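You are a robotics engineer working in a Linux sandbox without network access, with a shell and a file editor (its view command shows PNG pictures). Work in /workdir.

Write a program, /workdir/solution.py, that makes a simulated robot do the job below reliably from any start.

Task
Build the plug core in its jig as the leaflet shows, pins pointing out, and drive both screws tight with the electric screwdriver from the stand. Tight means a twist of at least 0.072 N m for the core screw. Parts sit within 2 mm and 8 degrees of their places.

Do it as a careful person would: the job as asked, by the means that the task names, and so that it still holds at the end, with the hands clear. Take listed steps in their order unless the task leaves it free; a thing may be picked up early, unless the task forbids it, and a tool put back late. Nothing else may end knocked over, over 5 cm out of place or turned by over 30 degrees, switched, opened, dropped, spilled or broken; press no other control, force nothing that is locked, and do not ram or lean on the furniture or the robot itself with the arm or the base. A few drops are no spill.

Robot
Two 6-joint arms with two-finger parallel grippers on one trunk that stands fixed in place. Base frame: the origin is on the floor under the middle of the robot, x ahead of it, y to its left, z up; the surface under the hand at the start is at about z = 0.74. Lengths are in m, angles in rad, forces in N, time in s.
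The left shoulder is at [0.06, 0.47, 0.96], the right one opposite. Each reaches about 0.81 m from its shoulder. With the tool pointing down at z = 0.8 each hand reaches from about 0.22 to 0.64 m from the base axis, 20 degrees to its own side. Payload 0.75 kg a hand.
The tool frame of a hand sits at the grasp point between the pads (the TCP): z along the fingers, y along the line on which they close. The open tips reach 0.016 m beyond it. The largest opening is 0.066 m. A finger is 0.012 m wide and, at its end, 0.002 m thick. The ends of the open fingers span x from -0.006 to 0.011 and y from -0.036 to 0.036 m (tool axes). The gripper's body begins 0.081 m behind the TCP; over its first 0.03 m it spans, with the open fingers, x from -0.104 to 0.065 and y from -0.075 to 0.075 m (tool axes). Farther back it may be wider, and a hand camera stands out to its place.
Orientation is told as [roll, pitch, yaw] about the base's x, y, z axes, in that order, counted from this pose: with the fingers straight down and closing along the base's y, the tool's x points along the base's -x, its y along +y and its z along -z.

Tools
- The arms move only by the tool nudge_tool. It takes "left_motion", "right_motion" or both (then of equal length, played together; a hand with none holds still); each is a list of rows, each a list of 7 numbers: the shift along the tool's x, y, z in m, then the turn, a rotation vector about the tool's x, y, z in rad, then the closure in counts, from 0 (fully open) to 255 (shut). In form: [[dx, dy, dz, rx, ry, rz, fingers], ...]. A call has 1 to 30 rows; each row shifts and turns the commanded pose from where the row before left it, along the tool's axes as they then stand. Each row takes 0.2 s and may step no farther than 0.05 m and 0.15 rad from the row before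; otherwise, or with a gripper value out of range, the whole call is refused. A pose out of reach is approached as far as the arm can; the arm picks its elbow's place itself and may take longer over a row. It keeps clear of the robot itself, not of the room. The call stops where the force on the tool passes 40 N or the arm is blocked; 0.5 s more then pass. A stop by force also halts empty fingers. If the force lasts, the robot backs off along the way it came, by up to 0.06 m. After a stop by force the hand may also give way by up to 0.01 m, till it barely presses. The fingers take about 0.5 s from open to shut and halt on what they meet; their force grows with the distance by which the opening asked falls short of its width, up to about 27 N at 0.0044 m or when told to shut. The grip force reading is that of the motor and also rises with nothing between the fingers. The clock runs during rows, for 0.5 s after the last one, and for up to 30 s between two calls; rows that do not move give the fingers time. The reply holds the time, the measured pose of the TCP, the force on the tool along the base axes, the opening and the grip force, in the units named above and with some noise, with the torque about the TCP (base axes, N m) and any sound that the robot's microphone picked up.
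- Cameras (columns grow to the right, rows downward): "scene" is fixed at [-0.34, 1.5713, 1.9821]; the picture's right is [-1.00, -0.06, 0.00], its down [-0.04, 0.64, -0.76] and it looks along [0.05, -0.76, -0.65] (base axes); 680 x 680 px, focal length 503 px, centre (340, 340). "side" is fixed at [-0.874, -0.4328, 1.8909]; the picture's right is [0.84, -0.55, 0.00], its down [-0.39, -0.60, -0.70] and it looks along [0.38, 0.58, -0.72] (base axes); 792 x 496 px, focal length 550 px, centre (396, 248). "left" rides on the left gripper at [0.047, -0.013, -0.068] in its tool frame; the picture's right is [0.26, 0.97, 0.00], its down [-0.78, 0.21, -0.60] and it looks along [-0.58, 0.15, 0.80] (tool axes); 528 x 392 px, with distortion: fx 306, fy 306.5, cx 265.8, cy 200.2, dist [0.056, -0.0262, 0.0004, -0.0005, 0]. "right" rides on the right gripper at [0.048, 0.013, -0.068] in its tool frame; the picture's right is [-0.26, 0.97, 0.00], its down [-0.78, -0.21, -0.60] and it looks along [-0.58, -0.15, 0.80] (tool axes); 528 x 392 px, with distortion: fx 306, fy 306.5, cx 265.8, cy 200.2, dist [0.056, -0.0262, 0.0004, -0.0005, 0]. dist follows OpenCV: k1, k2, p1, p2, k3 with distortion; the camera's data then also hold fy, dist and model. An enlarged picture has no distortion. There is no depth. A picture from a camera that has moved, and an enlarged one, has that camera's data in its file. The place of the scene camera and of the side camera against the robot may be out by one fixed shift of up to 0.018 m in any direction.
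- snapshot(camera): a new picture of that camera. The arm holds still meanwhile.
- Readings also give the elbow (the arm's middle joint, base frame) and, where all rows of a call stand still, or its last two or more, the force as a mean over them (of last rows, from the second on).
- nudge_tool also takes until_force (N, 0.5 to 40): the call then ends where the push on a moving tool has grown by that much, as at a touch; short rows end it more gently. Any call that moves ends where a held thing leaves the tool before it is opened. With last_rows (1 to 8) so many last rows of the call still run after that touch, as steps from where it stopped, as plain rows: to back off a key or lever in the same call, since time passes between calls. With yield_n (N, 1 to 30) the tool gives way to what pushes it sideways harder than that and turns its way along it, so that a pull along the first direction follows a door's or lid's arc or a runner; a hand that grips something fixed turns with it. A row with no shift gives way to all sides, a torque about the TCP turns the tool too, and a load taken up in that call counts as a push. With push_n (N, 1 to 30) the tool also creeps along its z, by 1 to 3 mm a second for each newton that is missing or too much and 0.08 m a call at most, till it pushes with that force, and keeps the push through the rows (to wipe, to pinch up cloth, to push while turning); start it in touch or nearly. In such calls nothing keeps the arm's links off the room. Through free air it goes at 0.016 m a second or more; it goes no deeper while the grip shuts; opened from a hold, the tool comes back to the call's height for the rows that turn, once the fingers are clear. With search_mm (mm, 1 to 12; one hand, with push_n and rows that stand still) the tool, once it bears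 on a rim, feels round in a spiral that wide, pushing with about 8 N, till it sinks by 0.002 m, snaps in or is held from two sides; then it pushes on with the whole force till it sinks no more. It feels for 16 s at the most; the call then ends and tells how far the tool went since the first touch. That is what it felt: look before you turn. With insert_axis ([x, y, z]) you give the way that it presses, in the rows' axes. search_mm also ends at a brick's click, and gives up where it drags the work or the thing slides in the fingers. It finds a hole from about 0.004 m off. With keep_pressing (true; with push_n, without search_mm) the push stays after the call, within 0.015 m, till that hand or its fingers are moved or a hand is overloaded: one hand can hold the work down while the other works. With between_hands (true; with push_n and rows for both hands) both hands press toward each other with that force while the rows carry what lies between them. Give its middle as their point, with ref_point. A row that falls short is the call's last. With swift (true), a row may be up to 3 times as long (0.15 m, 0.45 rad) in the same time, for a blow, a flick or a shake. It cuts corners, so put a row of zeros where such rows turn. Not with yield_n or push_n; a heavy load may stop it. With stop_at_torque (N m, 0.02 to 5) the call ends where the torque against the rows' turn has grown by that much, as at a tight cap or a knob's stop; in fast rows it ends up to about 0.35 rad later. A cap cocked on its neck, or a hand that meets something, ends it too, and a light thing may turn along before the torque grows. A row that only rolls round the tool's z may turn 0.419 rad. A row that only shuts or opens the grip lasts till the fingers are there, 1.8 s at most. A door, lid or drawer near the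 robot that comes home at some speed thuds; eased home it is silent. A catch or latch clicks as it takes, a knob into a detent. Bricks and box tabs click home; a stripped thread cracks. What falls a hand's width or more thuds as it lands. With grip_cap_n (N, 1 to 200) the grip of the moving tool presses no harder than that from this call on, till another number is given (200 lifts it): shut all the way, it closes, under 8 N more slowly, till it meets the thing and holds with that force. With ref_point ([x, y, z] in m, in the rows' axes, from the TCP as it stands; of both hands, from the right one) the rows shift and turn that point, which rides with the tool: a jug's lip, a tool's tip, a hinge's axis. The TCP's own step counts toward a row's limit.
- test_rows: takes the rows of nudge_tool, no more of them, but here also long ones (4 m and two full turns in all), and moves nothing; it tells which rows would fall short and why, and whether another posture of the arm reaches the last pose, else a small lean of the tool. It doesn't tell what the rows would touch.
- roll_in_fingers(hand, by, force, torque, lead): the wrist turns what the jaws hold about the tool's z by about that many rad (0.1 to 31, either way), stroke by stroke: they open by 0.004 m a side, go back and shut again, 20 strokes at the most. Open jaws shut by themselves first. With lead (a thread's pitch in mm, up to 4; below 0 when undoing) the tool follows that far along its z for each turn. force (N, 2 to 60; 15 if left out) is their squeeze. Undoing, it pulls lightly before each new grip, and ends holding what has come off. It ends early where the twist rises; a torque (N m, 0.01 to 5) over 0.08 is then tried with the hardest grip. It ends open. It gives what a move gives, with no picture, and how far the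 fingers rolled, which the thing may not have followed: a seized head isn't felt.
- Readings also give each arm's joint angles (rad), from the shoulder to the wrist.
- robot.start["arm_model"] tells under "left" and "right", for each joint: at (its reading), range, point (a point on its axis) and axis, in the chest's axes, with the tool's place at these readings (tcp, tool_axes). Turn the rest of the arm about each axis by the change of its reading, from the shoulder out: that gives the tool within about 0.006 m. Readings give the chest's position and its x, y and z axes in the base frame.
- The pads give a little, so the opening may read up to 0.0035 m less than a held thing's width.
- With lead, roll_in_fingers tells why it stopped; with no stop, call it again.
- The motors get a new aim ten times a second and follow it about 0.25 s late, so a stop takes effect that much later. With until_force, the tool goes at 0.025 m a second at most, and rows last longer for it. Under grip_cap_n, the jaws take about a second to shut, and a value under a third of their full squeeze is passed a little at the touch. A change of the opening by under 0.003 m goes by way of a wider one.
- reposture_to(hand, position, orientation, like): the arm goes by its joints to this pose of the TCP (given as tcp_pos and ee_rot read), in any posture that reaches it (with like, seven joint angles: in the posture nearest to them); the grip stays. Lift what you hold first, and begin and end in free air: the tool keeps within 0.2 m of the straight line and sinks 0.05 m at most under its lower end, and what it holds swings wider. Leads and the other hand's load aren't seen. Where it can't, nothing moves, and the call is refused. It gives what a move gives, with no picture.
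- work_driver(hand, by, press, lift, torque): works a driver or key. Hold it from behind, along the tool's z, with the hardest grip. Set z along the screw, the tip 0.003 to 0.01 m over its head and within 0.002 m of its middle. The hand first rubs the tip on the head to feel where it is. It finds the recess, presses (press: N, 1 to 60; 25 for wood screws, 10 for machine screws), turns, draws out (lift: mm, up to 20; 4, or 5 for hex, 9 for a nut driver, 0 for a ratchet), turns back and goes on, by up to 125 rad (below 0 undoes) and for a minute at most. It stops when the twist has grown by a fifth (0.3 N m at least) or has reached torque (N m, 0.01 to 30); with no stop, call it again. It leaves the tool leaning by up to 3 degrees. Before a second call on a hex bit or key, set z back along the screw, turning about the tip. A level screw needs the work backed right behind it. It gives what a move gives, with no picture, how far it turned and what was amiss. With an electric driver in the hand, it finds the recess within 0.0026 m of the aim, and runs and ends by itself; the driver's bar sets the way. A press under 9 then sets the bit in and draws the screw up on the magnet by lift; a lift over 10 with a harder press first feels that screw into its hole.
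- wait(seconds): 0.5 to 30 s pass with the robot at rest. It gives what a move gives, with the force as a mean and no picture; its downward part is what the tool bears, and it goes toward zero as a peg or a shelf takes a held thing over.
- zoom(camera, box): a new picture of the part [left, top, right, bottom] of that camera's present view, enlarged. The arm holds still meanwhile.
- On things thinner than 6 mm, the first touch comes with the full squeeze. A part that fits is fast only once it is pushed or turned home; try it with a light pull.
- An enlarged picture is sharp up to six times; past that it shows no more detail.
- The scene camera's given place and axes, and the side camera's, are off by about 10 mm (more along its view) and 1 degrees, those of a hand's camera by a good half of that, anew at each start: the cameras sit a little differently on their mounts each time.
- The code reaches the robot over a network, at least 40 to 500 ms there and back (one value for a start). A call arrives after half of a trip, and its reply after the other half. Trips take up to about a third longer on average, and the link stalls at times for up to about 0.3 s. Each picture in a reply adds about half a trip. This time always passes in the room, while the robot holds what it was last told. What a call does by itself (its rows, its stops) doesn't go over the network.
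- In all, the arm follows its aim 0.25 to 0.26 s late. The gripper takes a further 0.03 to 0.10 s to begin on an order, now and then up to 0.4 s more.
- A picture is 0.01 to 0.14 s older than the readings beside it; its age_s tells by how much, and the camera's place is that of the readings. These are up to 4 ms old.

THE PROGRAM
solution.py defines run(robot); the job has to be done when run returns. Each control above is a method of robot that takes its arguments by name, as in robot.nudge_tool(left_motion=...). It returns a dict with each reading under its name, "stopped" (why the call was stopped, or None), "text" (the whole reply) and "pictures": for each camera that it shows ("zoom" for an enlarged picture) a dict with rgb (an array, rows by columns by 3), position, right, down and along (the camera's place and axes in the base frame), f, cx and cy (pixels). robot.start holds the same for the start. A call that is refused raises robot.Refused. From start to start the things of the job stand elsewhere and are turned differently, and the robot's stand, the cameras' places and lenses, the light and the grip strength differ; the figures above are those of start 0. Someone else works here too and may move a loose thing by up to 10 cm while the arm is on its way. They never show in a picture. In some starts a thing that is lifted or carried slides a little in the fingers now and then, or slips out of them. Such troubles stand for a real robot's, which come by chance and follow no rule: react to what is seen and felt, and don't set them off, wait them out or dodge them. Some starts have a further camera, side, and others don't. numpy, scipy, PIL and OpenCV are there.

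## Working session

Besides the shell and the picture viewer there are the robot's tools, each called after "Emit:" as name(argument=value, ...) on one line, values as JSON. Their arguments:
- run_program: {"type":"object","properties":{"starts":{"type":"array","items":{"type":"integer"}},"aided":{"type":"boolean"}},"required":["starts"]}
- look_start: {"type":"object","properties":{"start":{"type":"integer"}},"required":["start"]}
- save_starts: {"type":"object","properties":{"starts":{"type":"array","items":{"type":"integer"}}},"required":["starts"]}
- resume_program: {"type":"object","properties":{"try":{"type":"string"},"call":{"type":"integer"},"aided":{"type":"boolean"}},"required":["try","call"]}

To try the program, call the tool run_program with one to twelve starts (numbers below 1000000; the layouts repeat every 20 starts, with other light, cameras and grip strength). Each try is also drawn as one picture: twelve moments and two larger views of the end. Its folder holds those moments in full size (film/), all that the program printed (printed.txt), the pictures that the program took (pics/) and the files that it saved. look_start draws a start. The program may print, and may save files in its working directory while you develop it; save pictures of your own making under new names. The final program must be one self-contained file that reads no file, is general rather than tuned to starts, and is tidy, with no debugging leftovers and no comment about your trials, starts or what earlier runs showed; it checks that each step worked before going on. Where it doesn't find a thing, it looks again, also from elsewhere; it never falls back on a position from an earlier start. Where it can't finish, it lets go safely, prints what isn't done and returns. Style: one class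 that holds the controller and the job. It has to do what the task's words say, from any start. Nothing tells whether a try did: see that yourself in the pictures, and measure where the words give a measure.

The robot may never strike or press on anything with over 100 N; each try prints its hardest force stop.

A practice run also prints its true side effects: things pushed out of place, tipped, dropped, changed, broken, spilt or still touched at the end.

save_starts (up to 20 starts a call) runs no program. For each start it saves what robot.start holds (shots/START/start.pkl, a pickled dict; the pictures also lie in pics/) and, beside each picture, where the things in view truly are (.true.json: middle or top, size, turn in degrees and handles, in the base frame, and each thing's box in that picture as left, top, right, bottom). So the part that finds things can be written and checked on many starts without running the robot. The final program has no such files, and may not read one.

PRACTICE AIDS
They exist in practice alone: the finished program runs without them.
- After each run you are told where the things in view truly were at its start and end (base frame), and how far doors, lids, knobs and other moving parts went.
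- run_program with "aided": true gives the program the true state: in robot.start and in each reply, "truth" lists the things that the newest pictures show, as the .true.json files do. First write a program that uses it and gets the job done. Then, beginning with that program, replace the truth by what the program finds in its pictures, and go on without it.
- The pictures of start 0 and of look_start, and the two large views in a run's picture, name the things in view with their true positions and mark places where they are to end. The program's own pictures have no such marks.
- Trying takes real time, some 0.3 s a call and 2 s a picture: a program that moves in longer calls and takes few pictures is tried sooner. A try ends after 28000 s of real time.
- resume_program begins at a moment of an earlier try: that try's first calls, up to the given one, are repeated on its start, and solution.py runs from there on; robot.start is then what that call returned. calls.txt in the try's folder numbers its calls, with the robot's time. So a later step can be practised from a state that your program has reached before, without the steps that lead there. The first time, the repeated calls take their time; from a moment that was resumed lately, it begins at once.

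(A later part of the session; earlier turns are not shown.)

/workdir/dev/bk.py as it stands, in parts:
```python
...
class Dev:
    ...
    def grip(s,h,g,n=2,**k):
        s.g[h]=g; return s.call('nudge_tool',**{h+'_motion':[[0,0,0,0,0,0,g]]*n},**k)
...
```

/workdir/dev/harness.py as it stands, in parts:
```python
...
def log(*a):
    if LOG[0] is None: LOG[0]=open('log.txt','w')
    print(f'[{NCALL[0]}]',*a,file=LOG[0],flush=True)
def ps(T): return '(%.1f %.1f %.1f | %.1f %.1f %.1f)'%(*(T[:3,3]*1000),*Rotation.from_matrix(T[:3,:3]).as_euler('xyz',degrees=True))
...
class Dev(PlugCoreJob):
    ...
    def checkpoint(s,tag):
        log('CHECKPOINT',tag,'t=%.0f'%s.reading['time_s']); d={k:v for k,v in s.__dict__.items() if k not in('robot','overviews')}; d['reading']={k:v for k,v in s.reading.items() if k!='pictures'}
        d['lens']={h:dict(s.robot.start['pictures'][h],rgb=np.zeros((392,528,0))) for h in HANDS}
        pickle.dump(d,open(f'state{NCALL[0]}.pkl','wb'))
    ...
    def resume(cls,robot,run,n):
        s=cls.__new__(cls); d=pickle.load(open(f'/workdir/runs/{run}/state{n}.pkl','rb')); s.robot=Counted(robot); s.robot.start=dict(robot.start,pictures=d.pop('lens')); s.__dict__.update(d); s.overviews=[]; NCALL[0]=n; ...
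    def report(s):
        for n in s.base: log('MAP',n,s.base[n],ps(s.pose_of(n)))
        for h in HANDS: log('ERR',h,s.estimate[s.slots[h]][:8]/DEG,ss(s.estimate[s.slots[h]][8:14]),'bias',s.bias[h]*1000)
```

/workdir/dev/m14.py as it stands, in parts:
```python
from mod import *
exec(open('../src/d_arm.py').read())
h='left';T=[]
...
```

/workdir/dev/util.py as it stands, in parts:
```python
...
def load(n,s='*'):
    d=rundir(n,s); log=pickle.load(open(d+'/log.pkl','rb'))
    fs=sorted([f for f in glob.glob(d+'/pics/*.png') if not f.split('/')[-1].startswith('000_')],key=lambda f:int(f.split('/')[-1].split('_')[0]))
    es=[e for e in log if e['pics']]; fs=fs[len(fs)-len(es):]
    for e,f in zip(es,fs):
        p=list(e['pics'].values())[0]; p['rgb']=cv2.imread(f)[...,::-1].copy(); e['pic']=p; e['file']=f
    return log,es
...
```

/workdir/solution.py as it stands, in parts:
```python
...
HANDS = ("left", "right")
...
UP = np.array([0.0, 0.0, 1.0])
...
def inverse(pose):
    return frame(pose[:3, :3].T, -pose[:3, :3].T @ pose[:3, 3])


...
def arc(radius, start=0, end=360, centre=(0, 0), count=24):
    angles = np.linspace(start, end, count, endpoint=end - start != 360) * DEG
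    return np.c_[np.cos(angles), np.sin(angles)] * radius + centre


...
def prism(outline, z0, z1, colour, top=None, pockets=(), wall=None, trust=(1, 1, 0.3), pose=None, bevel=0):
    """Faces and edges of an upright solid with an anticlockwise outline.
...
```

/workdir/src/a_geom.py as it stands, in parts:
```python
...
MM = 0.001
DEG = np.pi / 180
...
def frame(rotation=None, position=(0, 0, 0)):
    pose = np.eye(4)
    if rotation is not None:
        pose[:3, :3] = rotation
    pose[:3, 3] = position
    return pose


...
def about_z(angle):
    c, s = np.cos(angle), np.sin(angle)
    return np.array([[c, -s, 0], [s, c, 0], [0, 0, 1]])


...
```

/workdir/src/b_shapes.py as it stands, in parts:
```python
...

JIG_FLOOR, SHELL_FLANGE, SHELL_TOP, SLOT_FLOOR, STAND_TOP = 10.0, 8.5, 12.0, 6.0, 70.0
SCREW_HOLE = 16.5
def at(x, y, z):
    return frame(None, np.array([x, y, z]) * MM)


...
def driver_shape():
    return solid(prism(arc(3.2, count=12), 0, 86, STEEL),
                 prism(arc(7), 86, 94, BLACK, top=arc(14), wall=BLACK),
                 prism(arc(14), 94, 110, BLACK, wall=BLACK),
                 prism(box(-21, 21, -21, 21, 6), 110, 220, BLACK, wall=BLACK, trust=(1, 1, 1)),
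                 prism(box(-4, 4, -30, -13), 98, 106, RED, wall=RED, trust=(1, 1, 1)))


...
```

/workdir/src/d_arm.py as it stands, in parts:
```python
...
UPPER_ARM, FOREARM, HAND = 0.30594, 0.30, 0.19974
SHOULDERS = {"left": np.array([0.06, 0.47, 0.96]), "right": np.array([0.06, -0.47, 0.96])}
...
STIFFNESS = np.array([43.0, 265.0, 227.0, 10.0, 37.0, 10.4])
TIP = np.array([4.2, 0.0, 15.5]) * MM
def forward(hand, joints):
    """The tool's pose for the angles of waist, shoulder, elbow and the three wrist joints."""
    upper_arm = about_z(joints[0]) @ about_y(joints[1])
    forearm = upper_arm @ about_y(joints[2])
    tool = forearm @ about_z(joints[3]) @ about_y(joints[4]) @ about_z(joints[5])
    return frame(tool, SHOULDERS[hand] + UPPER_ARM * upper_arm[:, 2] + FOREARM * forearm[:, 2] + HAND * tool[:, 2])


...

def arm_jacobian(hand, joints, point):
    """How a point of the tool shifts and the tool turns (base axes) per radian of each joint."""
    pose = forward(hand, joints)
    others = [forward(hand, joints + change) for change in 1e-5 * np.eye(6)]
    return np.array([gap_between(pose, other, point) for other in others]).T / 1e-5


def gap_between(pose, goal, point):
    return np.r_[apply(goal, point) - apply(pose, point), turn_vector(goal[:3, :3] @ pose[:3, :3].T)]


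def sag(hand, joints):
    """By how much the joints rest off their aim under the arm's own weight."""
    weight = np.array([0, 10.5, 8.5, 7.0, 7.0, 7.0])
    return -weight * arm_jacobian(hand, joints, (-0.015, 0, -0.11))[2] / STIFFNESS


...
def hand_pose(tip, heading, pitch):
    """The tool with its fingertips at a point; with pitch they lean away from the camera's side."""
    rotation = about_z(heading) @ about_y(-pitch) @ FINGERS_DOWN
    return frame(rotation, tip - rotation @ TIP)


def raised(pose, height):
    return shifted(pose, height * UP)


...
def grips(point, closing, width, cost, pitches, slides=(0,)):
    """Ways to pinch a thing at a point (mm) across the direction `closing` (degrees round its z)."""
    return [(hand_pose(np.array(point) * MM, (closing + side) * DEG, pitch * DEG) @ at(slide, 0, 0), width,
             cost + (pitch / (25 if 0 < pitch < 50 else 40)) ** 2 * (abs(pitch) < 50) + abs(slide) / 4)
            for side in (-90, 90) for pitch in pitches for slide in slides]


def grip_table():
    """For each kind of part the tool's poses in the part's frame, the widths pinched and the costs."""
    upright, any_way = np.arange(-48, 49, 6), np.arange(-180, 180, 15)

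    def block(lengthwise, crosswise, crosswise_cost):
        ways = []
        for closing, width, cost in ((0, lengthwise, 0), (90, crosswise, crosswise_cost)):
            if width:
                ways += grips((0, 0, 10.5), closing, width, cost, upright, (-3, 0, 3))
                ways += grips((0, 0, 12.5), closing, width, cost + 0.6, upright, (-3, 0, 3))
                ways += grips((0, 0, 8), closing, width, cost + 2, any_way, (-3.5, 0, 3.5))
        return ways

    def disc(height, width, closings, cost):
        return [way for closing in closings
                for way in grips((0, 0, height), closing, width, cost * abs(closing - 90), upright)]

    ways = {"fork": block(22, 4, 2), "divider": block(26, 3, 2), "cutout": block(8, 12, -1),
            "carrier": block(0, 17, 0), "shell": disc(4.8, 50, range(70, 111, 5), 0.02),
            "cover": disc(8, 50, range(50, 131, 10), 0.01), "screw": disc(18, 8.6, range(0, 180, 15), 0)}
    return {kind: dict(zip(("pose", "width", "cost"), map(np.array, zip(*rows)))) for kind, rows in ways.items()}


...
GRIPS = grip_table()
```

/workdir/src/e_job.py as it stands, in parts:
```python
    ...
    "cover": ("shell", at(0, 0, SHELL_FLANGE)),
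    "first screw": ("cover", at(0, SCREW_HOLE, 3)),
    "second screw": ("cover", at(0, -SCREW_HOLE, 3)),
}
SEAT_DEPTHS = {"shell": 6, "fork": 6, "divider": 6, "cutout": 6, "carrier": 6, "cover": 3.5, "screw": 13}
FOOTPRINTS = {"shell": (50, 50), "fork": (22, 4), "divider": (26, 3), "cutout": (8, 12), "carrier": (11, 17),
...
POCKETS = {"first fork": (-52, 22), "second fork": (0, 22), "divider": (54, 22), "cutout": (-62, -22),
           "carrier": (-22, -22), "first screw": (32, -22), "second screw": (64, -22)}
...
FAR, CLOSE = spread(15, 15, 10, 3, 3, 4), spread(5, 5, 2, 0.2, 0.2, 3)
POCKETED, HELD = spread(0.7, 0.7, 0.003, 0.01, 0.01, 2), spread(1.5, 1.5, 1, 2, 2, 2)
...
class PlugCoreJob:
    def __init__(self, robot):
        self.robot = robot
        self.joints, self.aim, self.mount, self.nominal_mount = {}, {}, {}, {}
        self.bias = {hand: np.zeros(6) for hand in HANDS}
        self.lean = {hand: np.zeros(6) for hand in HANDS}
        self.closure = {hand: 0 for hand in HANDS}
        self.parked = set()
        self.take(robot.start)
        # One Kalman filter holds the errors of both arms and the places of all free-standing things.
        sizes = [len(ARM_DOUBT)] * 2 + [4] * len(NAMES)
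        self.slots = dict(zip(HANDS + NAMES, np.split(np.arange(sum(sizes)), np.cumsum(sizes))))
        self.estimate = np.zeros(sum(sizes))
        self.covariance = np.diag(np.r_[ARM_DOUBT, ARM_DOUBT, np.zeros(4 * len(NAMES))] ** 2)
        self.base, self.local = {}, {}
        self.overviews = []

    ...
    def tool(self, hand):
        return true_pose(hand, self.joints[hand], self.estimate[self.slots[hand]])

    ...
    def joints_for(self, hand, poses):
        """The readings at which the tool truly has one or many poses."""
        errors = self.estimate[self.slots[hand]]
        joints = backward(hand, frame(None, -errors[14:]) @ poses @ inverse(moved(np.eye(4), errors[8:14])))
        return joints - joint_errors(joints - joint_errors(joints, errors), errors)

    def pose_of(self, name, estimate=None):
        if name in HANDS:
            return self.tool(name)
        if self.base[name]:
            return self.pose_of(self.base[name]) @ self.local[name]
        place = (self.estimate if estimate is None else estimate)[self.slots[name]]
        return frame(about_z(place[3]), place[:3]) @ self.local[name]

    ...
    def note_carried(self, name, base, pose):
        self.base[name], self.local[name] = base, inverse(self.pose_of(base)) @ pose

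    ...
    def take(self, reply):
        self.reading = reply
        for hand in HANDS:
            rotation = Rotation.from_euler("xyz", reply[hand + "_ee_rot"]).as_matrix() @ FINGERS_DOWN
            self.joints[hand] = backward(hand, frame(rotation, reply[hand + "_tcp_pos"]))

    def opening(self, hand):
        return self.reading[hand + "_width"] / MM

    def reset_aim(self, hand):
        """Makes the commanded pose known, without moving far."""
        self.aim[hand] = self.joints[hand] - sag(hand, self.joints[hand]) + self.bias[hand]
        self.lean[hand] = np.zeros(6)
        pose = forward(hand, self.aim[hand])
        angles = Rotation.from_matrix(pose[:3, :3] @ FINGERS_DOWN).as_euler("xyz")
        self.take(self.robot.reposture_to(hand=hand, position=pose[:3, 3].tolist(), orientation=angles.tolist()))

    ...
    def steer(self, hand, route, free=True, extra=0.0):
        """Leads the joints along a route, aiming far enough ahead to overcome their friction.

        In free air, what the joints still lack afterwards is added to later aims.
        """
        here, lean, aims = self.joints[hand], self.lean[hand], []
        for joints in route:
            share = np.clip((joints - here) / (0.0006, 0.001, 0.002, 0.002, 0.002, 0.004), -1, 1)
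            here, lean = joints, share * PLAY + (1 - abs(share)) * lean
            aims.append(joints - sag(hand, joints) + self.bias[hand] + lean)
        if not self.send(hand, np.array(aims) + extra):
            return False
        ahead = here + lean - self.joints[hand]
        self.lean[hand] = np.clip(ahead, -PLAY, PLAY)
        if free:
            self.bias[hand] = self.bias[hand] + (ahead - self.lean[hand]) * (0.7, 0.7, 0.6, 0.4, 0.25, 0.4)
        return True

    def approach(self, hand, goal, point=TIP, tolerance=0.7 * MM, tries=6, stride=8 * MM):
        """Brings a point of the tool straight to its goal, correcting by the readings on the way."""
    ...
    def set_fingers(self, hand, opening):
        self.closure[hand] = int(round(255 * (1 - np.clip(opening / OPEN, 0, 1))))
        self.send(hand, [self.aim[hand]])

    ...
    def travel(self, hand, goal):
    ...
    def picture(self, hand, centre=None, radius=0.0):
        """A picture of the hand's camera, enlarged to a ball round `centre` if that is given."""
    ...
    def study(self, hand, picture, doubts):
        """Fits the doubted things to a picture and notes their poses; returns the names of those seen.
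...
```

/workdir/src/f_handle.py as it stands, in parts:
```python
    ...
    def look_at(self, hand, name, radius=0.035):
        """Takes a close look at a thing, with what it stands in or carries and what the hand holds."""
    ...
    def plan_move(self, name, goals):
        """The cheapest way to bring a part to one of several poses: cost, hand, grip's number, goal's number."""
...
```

```bash
cd /workdir; cut -c1-150 runs/015_start3/log.txt | grep -E "PLAN|felt|home|FIT|STOP|SOUND"
```

```text
[97] PLAN first fork 0.4581877726720106 right (0.0 -7.3 24.8 | 180.0 -12.0 90.0) 22 0
[125]     felt (-0.0 0.5 -2.4 | 0.2 0.1 0.5) [2.2, 5.8, -1.8]
[126]     home (-1.0 -0.0 -4.0 | 0.1 0.0 0.0) [-1.1, -4.7, 1.7]
[135] FIT first fork True
[135] PLAN second fork 0.34422335083495637 right (0.0 -7.3 24.8 | 180.0 -12.0 90.0) 22 0
[162]     felt (-0.9 0.7 -0.4 | 0.2 0.3 0.2) [2.8, 4.0, -0.4]
[163]     home (-1.2 0.4 -1.8 | 0.2 0.1 0.1) [-2.5, -3.4, 1.7]
[171] FIT second fork True
[171] PLAN divider 0.49799079137507885 right (0.0 -5.8 25.5 | 180.0 -6.0 90.0) 26 0
[201]     felt (-1.9 0.9 -0.5 | -0.0 0.1 0.4) [1.5, 4.7, 0.1]
[202]     home (-2.0 1.0 -0.3 | 0.3 0.6 0.0) [-0.2, 0.8, 0.2]
[210] FIT divider True
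[210] PLAN cutout 0.04145615146897019 left (10.1 0.0 23.0 | 180.0 -24.0 180.0) 12 1
[242]     felt (-0.2 2.3 0.3 | -0.2 0.1 0.0) [-1.4, -0.2, 0.6]
[243]     home (-0.7 1.2 -2.6 | 0.2 0.3 0.3) [-3.1, 2.4, 4.0]
[252] FIT cutout True
[252] PLAN carrier 0.05077511479980982 right (5.8 0.0 25.5 | 180.0 -6.0 180.0) 17 0
[282]     felt (0.7 -0.4 -0.5 | 0.1 0.3 0.5) [-0.3, -0.2, 0.3]
[283]     home (0.6 -1.2 -3.2 | -0.0 0.1 0.6) [-1.0, -1.7, 0.3]
[292] FIT carrier True
[292] PLAN cover 0.6 left (3.6 2.1 23.5 | 180.0 0.0 -150.0) 50 0
[327]     felt (1.4 1.4 -0.4 | 0.2 -0.2 0.0) [2.2, -2.4, -0.3]
[328]     home (2.1 1.8 -0.5 | 0.4 -0.3 -0.0) [-0.1, 0.6, 6.5]
[337] FIT cover True
[337] PLAN first screw 0.21680031917677092 right (-5.2 -5.2 32.3 | 180.0 -12.0 45.0) 8.6 5
[366]     felt (1.7 0.9 4.9 | -0.0 -0.0 0.0) [2.5, 4.9, -1.1]
[367]     home (1.0 2.3 1.7 | 0.4 -0.2 0.2) [-0.9, -1.0, 3.6]
[368]     home (1.1 2.6 1.5 | 0.5 -0.2 0.2) [-2.0, -2.0, 7.1]
[369]     home (1.3 3.0 1.6 | 0.6 -0.2 0.2) [-3.0, -4.1, 9.8]
[378] FIT first screw True
[378] PLAN second screw 0.10222397908552391 right (-4.1 -4.1 33.0 | 180.0 -6.0 45.0) 8.6 5
[411]     felt (0.9 0.3 1.0 | -0.5 0.1 0.3) [3.1, 5.8, -2.6]
[412]     home (1.0 1.8 0.1 | 0.2 -0.3 0.3) [0.3, -0.2, -0.9]
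[422] FIT second screw True
```

```bash
cd /workdir && python dev/ov.py 15 210 252 292 337 378 422; cut -c1-260 runs/015_start3/log.txt | grep -E "study" | grep -oE "^\[[0-9]+\]|(divider|cutout|carrier|cover|first screw) [^)]*\)" | tr '\n' ' ' | sed 's/\[/\n[/g' | awk 'NF>1' | sed 's/ -\?0.0 | -\?0.0 -\?0.0 / | /g' | cut -c1-170 | tail -42
```

```text
[103] carrier 0.87/295 (-0.6 -0.3 | -3.1) 
[108] carrier 0.91/55 (-0.8 -0.4 | 1.7) 
[138] divider 0.90/200 (-1.3 -0.6 | 2.0) carrier 0.96/410 (-0.2 -0.1 | 1.2) 
[143] divider 0.97/70 (0.6 0.8 | -1.2) carrier 1.00/50 (-0.7 -0.0 | 0.2) first screw 0.71/25 (0.2 -0.5 | 0.0) 
[174] divider 0.93/220 (0.3 0.2 | -0.4) carrier 0.33/15 (-0.0 -0.2 | -0.6) first screw 0.97/100 (0.5 0.2 | -0.0) 
[179] divider 0.93/395 (0.8 -0.6 | -0.2) 
[198] divider 0.87/503 (-0.4 1.3 1.4 | -1.4 0.2 -0.3) 
[203] divider 0.90/395 (-0.1 -0.2 0.1 | -1.2 0.3 -0.0) 
[216] cutout 0.88/215 (-0.5 0.6 -0.2 | 0.0 -0.0 0.7) 
[221] cutout 1.00/375 (-0.2 0.1 -1.4 | 0.1 -0.2 1.4) 
[236] cutout 0.94/165 (2.6 -0.2 0.1 | 0.3 1.7 -1.9) 
[239] cutout 0.89/285 (-0.0 0.0 0.2 | 0.4 -1.4 -2.2) 
[244] cutout 0.93/205 (0.1 -0.0 -0.0 | 0.3 -0.2 -0.1) 
[252] cutout 0.92/260 (-0.1 -0.8 | -1.7) 
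[258] carrier 0.96/450 (0.3 0.7 | 1.3) first screw 0.97/105 (-0.3 -0.2 | -0.1) 
[263] carrier 0.85/755 (0.1 -0.0 | 0.1) first screw 0.60/25 (-0.0 -0.2 | -0.0) 
[275] divider 0.86/205 (0.2 -3.1 | 1.5) 
[278] divider 0.82/360 (-0.3 0.5 | 2.7) 
[284] divider 0.98/345 (-0.2 0.5 | -1.3) 
[292] divider 0.94/215 (-0.4 0.0 | -0.3) 
[298] cover 0.77/785 (-1.3 -0.4 -0.2 | 0.1 -0.0 0.1) 
[303] cover 0.71/1217 (0.2 0.0 -0.4 | 0.1 -0.1 0.0) 
[317] cutout 1.00/10 (-0.3 -0.3 | 0.0) cover 0.67/1096 (0.4 0.8 -0.1 | 0.0 -0.6 -0.2) carrier 1.00/10 (0.2 -0.2 | -0.4) 
[321] cover 0.61/1247 (0.6 0.5 -0.5 | 0.6 -1.8 1.0) carrier 0.94/100 (0.6 0.1 | 0.3) 
[329] cover 0.63/1305 (-0.0 0.2 -0.3 | 0.8 -0.5 0.6) carrier 0.88/125 (-0.1 1.5 | 3.9) 
[337] cover 0.66/1297 (0.8 -0.2 | 3.0) carrier 1.00/165 (0.2 0.1 | 0.7) 
[343] first screw 0.98/120 (0.2 0.4 | 0.0) 
[347] first screw 1.00/175 (-0.8 0.2 | -0.1) 
[357] cover 0.89/483 (-0.1 -0.2 | -0.3) first screw 0.90/84 (-0.2 0.2 -0.2 | -0.0 0.4 -0.0) 
[360] cover 0.92/672 (0.9 -1.1 | 1.1) first screw 0.91/145 (-0.2 -0.3 0.6 | -1.1 0.9 0.1) 
[370] cover 0.83/476 (-1.1 1.2 | 0.2) first screw 1.00/125 (-1.2 -0.7 -0.8 | -1.6 2.5 -0.0) 
[378] cover 0.79/1059 (0.2 0.1 | 3.2) carrier 0.92/250 (1.0 0.0 | 2.3) first screw 1.00/190 (-0.3 -0.8 | -0.2) 
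[398] cover 0.84/465 (0.1 -0.5 | -1.5) carrier 0.91/120 (0.2 -1.1 | -1.6) first screw 1.00/80 (0.3 -0.1 | -0.0) 
[405] cover 0.84/710 (0.1 -0.0 | -1.4) carrier 0.90/200 (0.1 -0.7 | -0.6) first screw 1.00/150 (0.0 0.0 | 0.1) 
[413] cover 0.88/591 (0.7 -0.3 | 1.8) carrier 0.99/210 (0.8 -0.3 | 2.0) first screw 1.00/150 (0.3 0.1 | -0.2) 
[422] cover 0.87/766 (0.0 -0.2 | -0.4) carrier 0.95/190 (-0.0 0.6 | -1.0) first screw 1.00/80 (0.1 0.3 | 0.0) 
```

View /workdir/v/m.png

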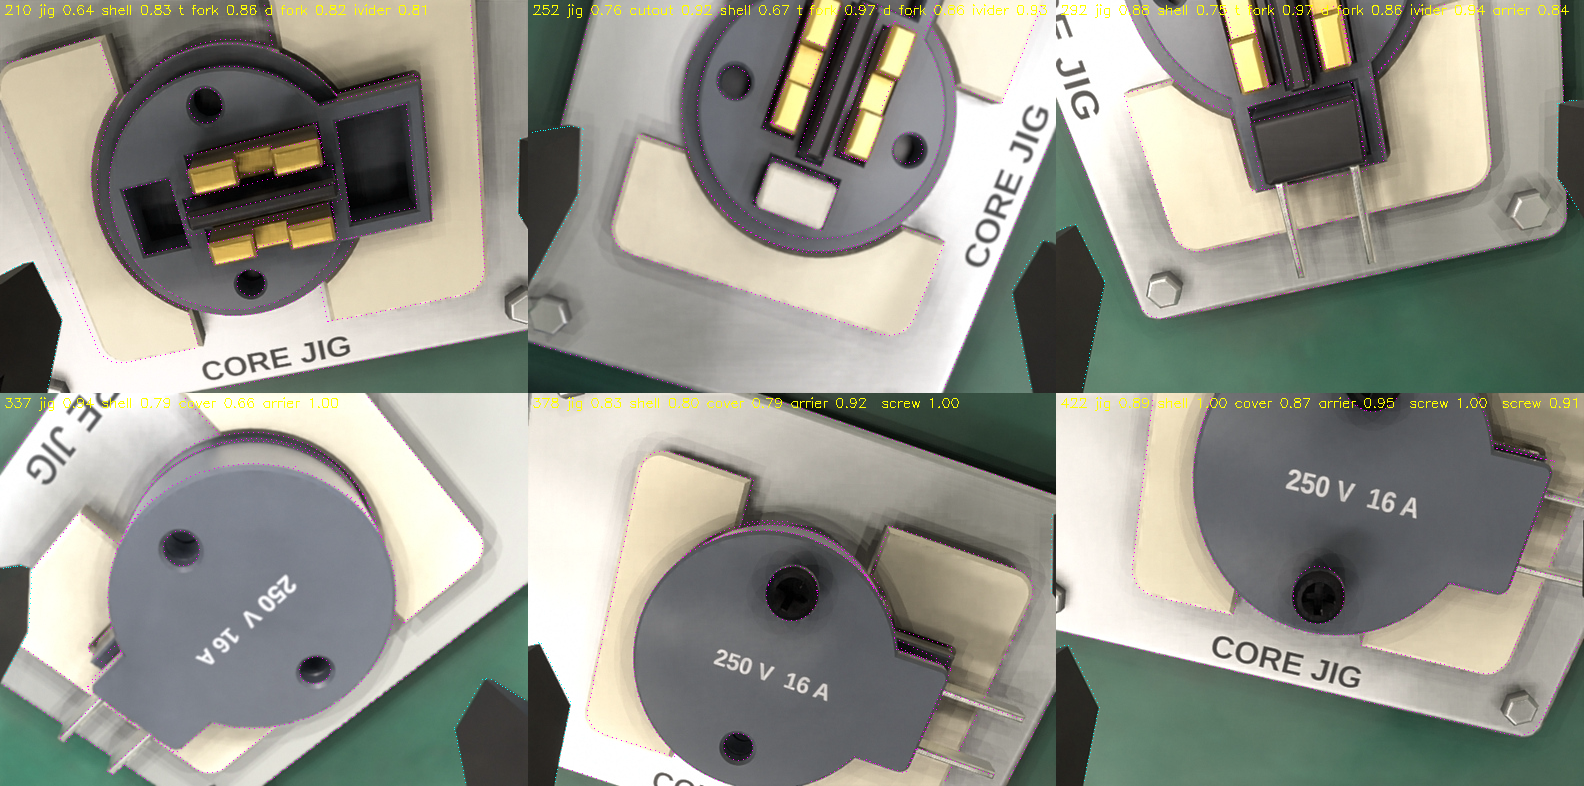

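```bash
cd /workdir
python - <<'E'
p='src/b_shapes.py'; s=open(p).read()
s=s.replace("10.0, 8.5, 12.0, 6.0, 70.0","12.0, 8.0, 12.0, 4.0, 70.0")
open(p,'w').write(s)
p='src/e_job.py'; s=open(p).read()
s=s.replace('SCREW_HOLE, 3))','SCREW_HOLE, 4))')
s=s.replace('{"shell": 6, "fork": 6, "divider": 6, "cutout": 6, "carrier": 6, "cover": 3.5, "screw": 13}','{"shell": 6, "fork": 8, "divider": 8, "cutout": 8, "carrier": 8, "cover": 4, "screw": 12}')
open(p,'w').write(s)
p='src/d_arm.py'; s=open(p).read()
s=s.replace('''"screw": disc(18, 8.6, range(0, 180, 15), 0)}''','''"screw": disc(18, 8.6, range(0, 180, 15), 0),
            "driver": [way for closing in (0, 90) for pitch in range(-90, -64, 5)
                       for way in grips((0, 0, 135), closing, 42, abs(pitch + 72) / 30, [pitch])]}''')
open(p,'w').write(s)
E
cat > dev/t4.py <<'E'
def fixold(j):
    j.local['shell'][2,3]=.012; j.local['cover'][2,3]=.008
    for n in POCKETS: j.local[n][2,3]=.004
def run(robot):
    j=Dev.resume(robot,'015_start3',422); fixold(j)
    goals=[j.pose_of('cover')@at(0,0,22)@frame(about_z(a*DEG)) for a in range(0,360,10)]
    cost,hand,number,goal=j.plan_move('driver',goals); grip=GRIPS['driver']['pose'][number]
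    log('PLAN',cost,hand,ps(grip),goal,j.joints_for(hand,j.pose_of('driver')@grip),j.joints_for(hand,goals[goal]@grip))
    j.travel(hand,j.pose_of('driver')@grip@at(0,0,-110)); j.look_at(hand,'stand',.2)
    j.travel(hand,j.pose_of('driver')@grip@at(0,0,-50)); j.look_at(hand,'stand',.12)
    j.approach(hand,j.pose_of('driver')@grip,stride=15*MM,tolerance=1*MM); j.look_at(hand,'stand',.1)
    j.set_fingers(hand,0); j.note_carried('driver',hand,j.pose_of('driver')); log('W',j.opening(hand)); j.look_at(hand,'stand',.1); j.checkpoint('gripped')
    j.approach(hand,raised(j.tool(hand),.08),stride=6*MM,tolerance=2*MM); j.look_at(hand,'stand',.1)
    j.take(j.robot.wait(seconds=1)); log(j.reading['text']); j.report()
    j.goal=goals[goal]; j.checkpoint('lifted')
E
./mk t4
```

```text
(no output)
```

Emit:
resume_program(try="015_start3", call=422)

```text
start 3: the program ran to its end; ended at 621 s after 32 calls; force stops 0; side effects: hc tools power is still touched; picture: runs/016_start3/film.png
truly, at the start (base frame, m): core shell middle [0.394, 0.273, 0.75], turned -95.0 degrees; core cover middle [0.379, 0.154, 0.752], turned -170.0 degrees; thermal cutout middle [0.465, 0.01, 0.748], turned 13.0 degrees; prong carrier middle [0.304, -0.173, 0.752], turned -83.0 degrees; electric cross screwdriver middle [0.439, -0.18, 0.899], turned -90.0 degrees; shell tray middle [0.39, 0.227, 0.747], turned -95.0 degrees; core leaflet middle [0.635, -0.005, 0.873], turned -89.0 degrees; core parts holder middle [0.328, -0.183, 0.745], turned -83.0 degrees
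truly, at the end (base frame, m): core shell middle [0.37, 0.035, 0.758], turned -89.0 degrees; core cover middle [0.37, 0.036, 0.768], turned -89.0 degrees; contact fork middle [0.377, 0.034, 0.764], turned -89.0 degrees; contact fork middle [0.363, 0.033, 0.764], turned -88.0 degrees; thermal cutout middle [0.37, 0.054, 0.764], turned -90.0 degrees; prong carrier middle [0.37, 0.004, 0.764], turned -90.0 degrees; core screw middle [0.386, 0.04, 0.774], turned -11.0 degrees; electric cross screwdriver middle [0.439, -0.182, 0.98], turned -89.0 degrees; way bar (green end pushed in: it drives in; red: o middle [0.435, -0.182, 0.93], slid to 0.005 (shut -0.005, open 0.005); core parts holder middle [0.328, -0.186, 0.745], turned -84.0 degrees; rocker switch middle [0.275, 0.565, 0.765], turned -90.0 degrees; cord inlet middle [0.275, 0.508, 0.755], turned -90.0 degrees; core leaflet middle [0.635, -0.005, 0.873], turned -89.0 degrees; safety shutter middle [0.34, 0.507, 0.75], turned -90.0 degrees; safety shutter middle [0.34, 0.565, 0.75], turned -90.0 degrees; surge module middle [0.275, 0.623, 0.754], turned -90.0 degrees
truly, parts that move: way bar (green end pushed in: it drives in; red: o slides from -5 (shut) to 5 (open) mm: 5 at the start, 5 to 5 on the way, 5 at the end; electric cross screwdriver shaft turns from 0 (shut) to 360 (open) degrees: 0 at the start, 0 to 0 on the way, 0 at the end
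```

```bash
cd /workdir; cut -c1-200 runs/016_start3/log.txt | grep -vE "MAP|left_|chest"; python dev/ov.py 16 $(grep study runs/016_start3/log.txt | grep -oE '^\[[0-9]+' | tr -d '[')
```

```text
[422] PLAN 0.13333333333333333 right (0.0 -16.0 136.4 | 180.0 -70.0 90.0) 0 [ 1.04  0.62  1.98 -1.85  0.96 -0.54] [ 1.38  0.94  1.15 -1.37  1.16 -1.11]
[424]  travel r [ 1.34  0.42  2.11 -1.59  1.14 -0.61] (-4.4 -7.7 -11.3 | -0.9 2.3 -1.0)
[425]   study r stand 0.93/500 (-2.3 2.3 3.0 | 0.2 0.1 -0.5) driver 0.93/514 (0.2 -1.0 -0.0 | 0.0 0.0 -0.0)
[426]  travel r [ 1.17  0.52  2.06 -1.75  1.04 -0.56] (-1.7 -2.2 -5.2 | 0.1 1.3 -0.9)
[427]   study r stand 0.99/715 (-0.7 0.3 0.9 | 0.1 0.0 -0.2) driver 0.89/760 (-0.3 -0.1 -0.0 | -0.0 -0.0 0.1)
[433]   approach 6 True (-0.8 0.2 0.4 | 0.0 0.0 0.1)
[434]   study r stand 0.97/882 (-0.1 0.5 1.0 | 0.5 -0.2 -0.0) driver 0.83/961 (-0.1 0.4 0.0 | 0.0 -0.0 0.6)
[435] W 41.599999999999994
[436]   study r stand 0.99/562 (-0.3 -0.3 0.3 | 0.2 -0.0 -0.0) driver 0.81/775 (-2.0 1.7 1.0 | 0.9 0.6 -0.4)
[436] CHECKPOINT gripped t=604
[452]   approach 16 True (-0.7 -0.3 -2.0 | -0.3 0.4 -0.3)
[453]   study r stand 1.00/947 (0.7 0.5 -0.5 | 0.1 0.0 -0.2) driver 0.88/764 (0.5 1.2 5.3 | 0.5 -0.2 0.1)
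[454] time_s: 620.8
right_tcp_pos: [0.4163, -0.1765, 0.9636]
right_ee_rot: [-0.115, 1.206, 3.053]
right_contact_force: [-0.4, 0.3, -2.7]
right_mean force: [-0.38, -0.11, -2.54]
right_ft_torque: [-0.03, 0.04, -0.02]
right_width: 0.0416
right_finger_force: 22.5
right_joint angles: [1.037, 0.197, 0.0, 2.14, -1.688, 0.918, -0.827]
right_elbow: [0.1194, -0.3691, 1.2431]
[454] ERR left [ 0.71  0.07  0.69 -4.12 -1.98 -3.15  0.11 -1.18] (-1.3 0.6 0.1 | -0.2 0.1 -0.1) bias [ 2.61 -5.22 -0.08 -3.9   6.87  2.46]
[454] ERR right [-0.65 -0.28  0.65 -0.03  1.45 -1.    0.62 -0.56] (-0.7 -0.7 0.7 | -0.3 0.2 0.0) bias [  4.46  -7.64 -14.27  30.89   2.53 -10.32]
[454] CHECKPOINT lifted t=621
```

View /workdir/v/m.png

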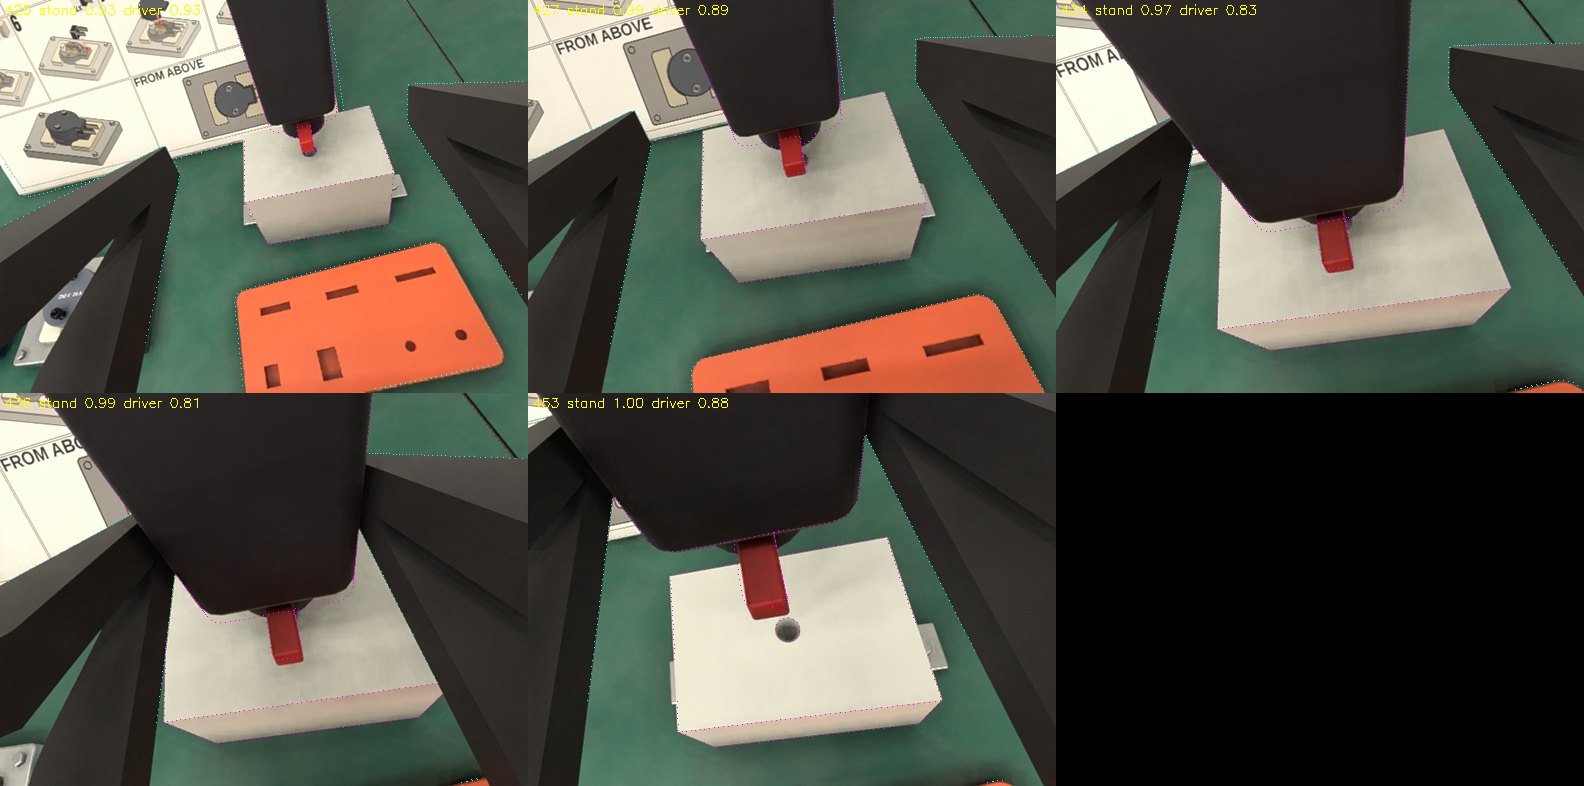

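```bash
cd /workdir && python - <<'E'
p='src/d_arm.py'; s=open(p).read()
s=s.replace('''[way for closing in (0, 90) for pitch in range(-90, -64, 5)
                       for way in grips((0, 0, 135), closing, 42,''','''[way for pitch in range(-90, -64, 5)
                       for way in grips((0, 0, 135), 90, 42,''')
s=s.replace('''def sag(hand, joints):
    """By how much the joints rest off their aim under the arm's own weight."""
    weight = np.array([0, 10.5, 8.5, 7.0, 7.0, 7.0])
    return -weight * arm_jacobian(hand, joints, (-0.015, 0, -0.11))[2] / STIFFNESS
''','''def sag(hand, joints, load=0.0):
    """By how much the joints rest off their aim under the arm's own weight and a load (N) at the fingertips."""
    weight = np.array([0, 10.5, 8.5, 7.0, 7.0, 7.0])
    torques = weight * arm_jacobian(hand, joints, (-0.015, 0, -0.11))[2] + load * arm_jacobian(hand, joints, TIP)[2]
    return -torques / STIFFNESS
''')
a=s.index('def arm_jacobian'); b=s.index('def gap_between')
s=s[:a]+'''def arm_jacobian(hand, joints, point):
    """How a point of the tool shifts and the tool turns (base axes) per radian of each joint."""
    rotation, pivot, axes, pivots = np.eye(3), SHOULDERS[hand], [], []
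    for angle, axis, link in zip(joints, (2, 1, 1, 2, 1, 2), (0, UPPER_ARM, FOREARM, 0, 0, HAND)):
        rotation = rotation @ (about_z if axis == 2 else about_y)(angle)
        axes.append(rotation[:, axis])
        pivots.append(pivot)
        pivot = pivot + link * rotation[:, 2]
    return np.hstack([np.cross(axes, pivot + rotation @ point - pivots), axes]).T


'''+s[b:]
open(p,'w').write(s)
p='src/e_job.py'; s=open(p).read()
s=s.replace("sag(hand, self.joints[hand])","sag(hand, self.joints[hand], self.load[hand])").replace("sag(hand, joints)","sag(hand, joints, self.load[hand])")
s=s.replace("        self.parked = set()","        self.load = {hand: 0.0 for hand in HANDS}\n        self.parked = set()")
open(p,'w').write(s)
p='src/b_shapes.py'; s=open(p).read()
s=s.replace("prism(arc(14), 94, 110,","prism(arc(14), 94, 115,").replace("6), 110, 220","6), 115, 220")
open(p,'w').write(s)
E
cat > dev/t4.py <<'E'
def fixold(j):
    j.local['shell'][2,3]=.012; j.local['cover'][2,3]=.008; j.load={h:0. for h in HANDS}
    for n in POCKETS: j.local[n][2,3]=.004
def run(robot):
    j=Dev.resume(robot,'015_start3',422); fixold(j)
    goals=[j.pose_of('first screw')@at(0,0,21)@frame(about_z(a*DEG)) for a in range(0,360,10)]
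    cost,hand,number,goal=j.plan_move('driver',goals); grip=GRIPS['driver']['pose'][number]
    log('PLAN',cost,hand,ps(grip),goal,j.joints_for(hand,j.pose_of('driver')@grip),j.joints_for(hand,goals[goal]@grip))
    j.travel(hand,j.pose_of('driver')@grip@at(0,0,-50)); j.look_at(hand,'stand',.12)
    j.approach(hand,j.pose_of('driver')@grip,stride=15*MM,tolerance=1*MM); j.look_at(hand,'stand',.1)
    j.set_fingers(hand,0); j.note_carried('driver',hand,j.pose_of('driver')); log('W',j.opening(hand)); j.load[hand]=2.5
    j.approach(hand,raised(j.tool(hand),.08),stride=8*MM,tolerance=2*MM); j.look_at(hand,'stand',.1)
    j.study(hand,j.picture(hand,j.pose_of('driver')[:3,3],.03),{'driver':HELD})
    j.goal=goals[goal]; j.travel(hand,raised(j.goal,.03)@inverse(j.local['driver'])); j.look_at(hand,'cover',.08); j.look_at(hand,'cover',.035)
    j.checkpoint('hover')
    p=j.pose_of('driver')[:3,3]
    j.travel('left',hand_pose(p+(-.03,.12,.02),100*DEG,-100*DEG))
    for z,r in ((.1,.13),(0,.02)):
        j.study('left',j.picture('left',p+z*UP,r),{'jig':CLOSE})
E
./mk t4; python -c "
from solution import *
q=np.array([.3,.5,1.2,.4,.8,-.5]); p=forward('left',q)
print(abs(np.array([gap_between(p,forward('left',q+c),TIP) for c in 1e-6*np.eye(6)]).T/1e-6-arm_jacobian('left',q,TIP)).max())"
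```

```text
2.7308262096070735e-07
```

Emit:
resume_program(try="015_start3", call=422)

```text
start 3: the program ran to its end; ended at 656 s after 34 calls; force stops 1, the hardest at 43 N; side effects: hc tools power is still touched; picture: runs/017_start3/film.png
truly, at the start (base frame, m): core shell middle [0.394, 0.273, 0.75], turned -95.0 degrees; core cover middle [0.379, 0.154, 0.752], turned -170.0 degrees; thermal cutout middle [0.465, 0.01, 0.748], turned 13.0 degrees; prong carrier middle [0.304, -0.173, 0.752], turned -83.0 degrees; electric cross screwdriver middle [0.439, -0.18, 0.899], turned -90.0 degrees; shell tray middle [0.39, 0.227, 0.747], turned -95.0 degrees; core leaflet middle [0.635, -0.005, 0.873], turned -89.0 degrees; core parts holder middle [0.328, -0.183, 0.745], turned -83.0 degrees
truly, at the end (base frame, m): core shell middle [0.37, 0.035, 0.758], turned -89.0 degrees; core cover middle [0.37, 0.036, 0.768], turned -89.0 degrees; prong carrier middle [0.37, 0.004, 0.764], turned -90.0 degrees; core screw middle [0.386, 0.04, 0.774], turned -11.0 degrees; core screw middle [0.353, 0.04, 0.774], turned 11.0 degrees; electric cross screwdriver middle [0.384, 0.051, 0.996], turned -178.0 degrees; way bar (green end pushed in: it drives in; red: o middle [0.391, 0.057, 0.947], slid to 0.005 (shut -0.005, open 0.005); electric cross screwdriver shaft middle [0.4, 0.052, 0.894], turned to -0.1 degrees (shut 0.0, open 360.0); shell tray middle [0.391, 0.226, 0.747], turned -95.0 degrees; core leaflet middle [0.635, -0.005, 0.873], turned -89.0 degrees; core parts holder middle [0.328, -0.186, 0.745], turned -84.0 degrees; socket face middle [0.409, 0.507, 0.75], turned -90.0 degrees; safety shutter middle [0.34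, 0.507, 0.75], turned -90.0 degrees; cord inlet middle [0.275, 0.508, 0.755], turned -90.0 degrees; socket face middle [0.409, 0.565, 0.75], turned -90.0 degrees; safety shutter middle [0.34, 0.565, 0.75], turned -90.0 degrees
truly, parts that move: way bar (green end pushed in: it drives in; red: o slides from -5 (shut) to 5 (open) mm: 5 at the start, 5 to 5 on the way, 5 at the end; electric cross screwdriver shaft turns from 0 (shut) to 360 (open) degrees: 0 at the start, -0.1 to 0 on the way, -0.1 at the end
```

```bash
cd /workdir; cut -c1-200 runs/017_start3/log.txt | grep -vE "MAP|left_|chest"; python dev/ov.py 17 $(grep study runs/017_start3/log.txt | grep -oE '^\[[0-9]+' | tr -d '[' | tail -6)
```

```text
[422] PLAN 0.13333333333333333 right (16.0 0.0 136.4 | 180.0 -70.0 180.0) 19 [0.22 0.72 1.77 1.51 1.13 0.73] [ 1.35  1.01  1.01 -1.32  1.24 -1.17]
[425]  travel r [0.09 0.66 1.77 1.44 1.24 0.75] (-7.3 -1.5 -9.6 | -2.2 0.6 0.2)
[426]   study r stand 0.90/652 (-2.2 0.6 -0.8 | 0.3 0.2 0.2) driver 0.93/647 (-0.5 -0.4 0.0 | 0.0 -0.0 -2.1)
[431]   approach 5 True (0.8 -0.2 0.8 | -0.5 -0.3 0.1)
[432]   study r stand 0.95/727 (-0.9 0.9 -1.1 | 0.5 0.4 0.1) driver 0.86/898 (0.0 -0.2 0.0 | 0.0 0.0 2.3)
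[433] W 42.099999999999994
[444]   approach 11 True (-0.7 0.3 -2.1 | 0.0 0.1 0.4)
[445]   study r stand 0.98/870 (-0.3 -0.3 -1.7 | -0.0 0.1 0.1) driver 0.88/740 (5.5 -0.7 1.5 | 0.2 -2.7 -0.2)
[446]   study r driver 0.43/715 (-2.4 -0.5 0.1 | -0.6 3.1 0.2)
[449]  travel r [ 1.37  0.98  0.97 -1.48  1.29 -1.17] (-2.0 -14.2 -33.8 | 0.1 7.4 -4.4)
[450]   study r jig 0.98/562 (-0.7 1.2 -2.0 | 0.0 -0.0 -0.6) driver 0.76/736 (1.2 -0.5 0.1 | -0.2 -0.5 -0.3) shell 1.00/30 (0.1 0.2 -0.0 | 0.0 -0.0 0.3) cover 1.00/260 (-0.0 -0.4 -0.0 | 0.0 -0.0 -1.7)
[451]   study r jig 1.00/882 (0.0 0.8 -2.0 | 0.1 -0.1 -0.7) driver 0.00/13 (0.0 -0.0 -0.0 | 0.0 0.0 -0.0) shell 1.00/55 (0.1 0.3 -0.0 | 0.0 -0.0 0.2) cover 0.96/600 (-0.0 -0.1 -0.0 | -0.0 -0.0 -0.3) c
[451] CHECKPOINT hover t=641
[453] STOPPED stopped in row 18 (left hand): the force on the tool passed its limit at 43 N (the readings are from after the stop); the commanded pose is now the measured one
[454]  travel l [-0.33  0.94  2.04 -2.02  1.78 -0.08] (-3.1 -7.9 -26.9 | 4.0 0.3 -0.2)
[455]   study l jig 0.96/455 (-3.7 -0.7 -2.7 | -0.1 -0.1 0.1)
[456]   study l 
```

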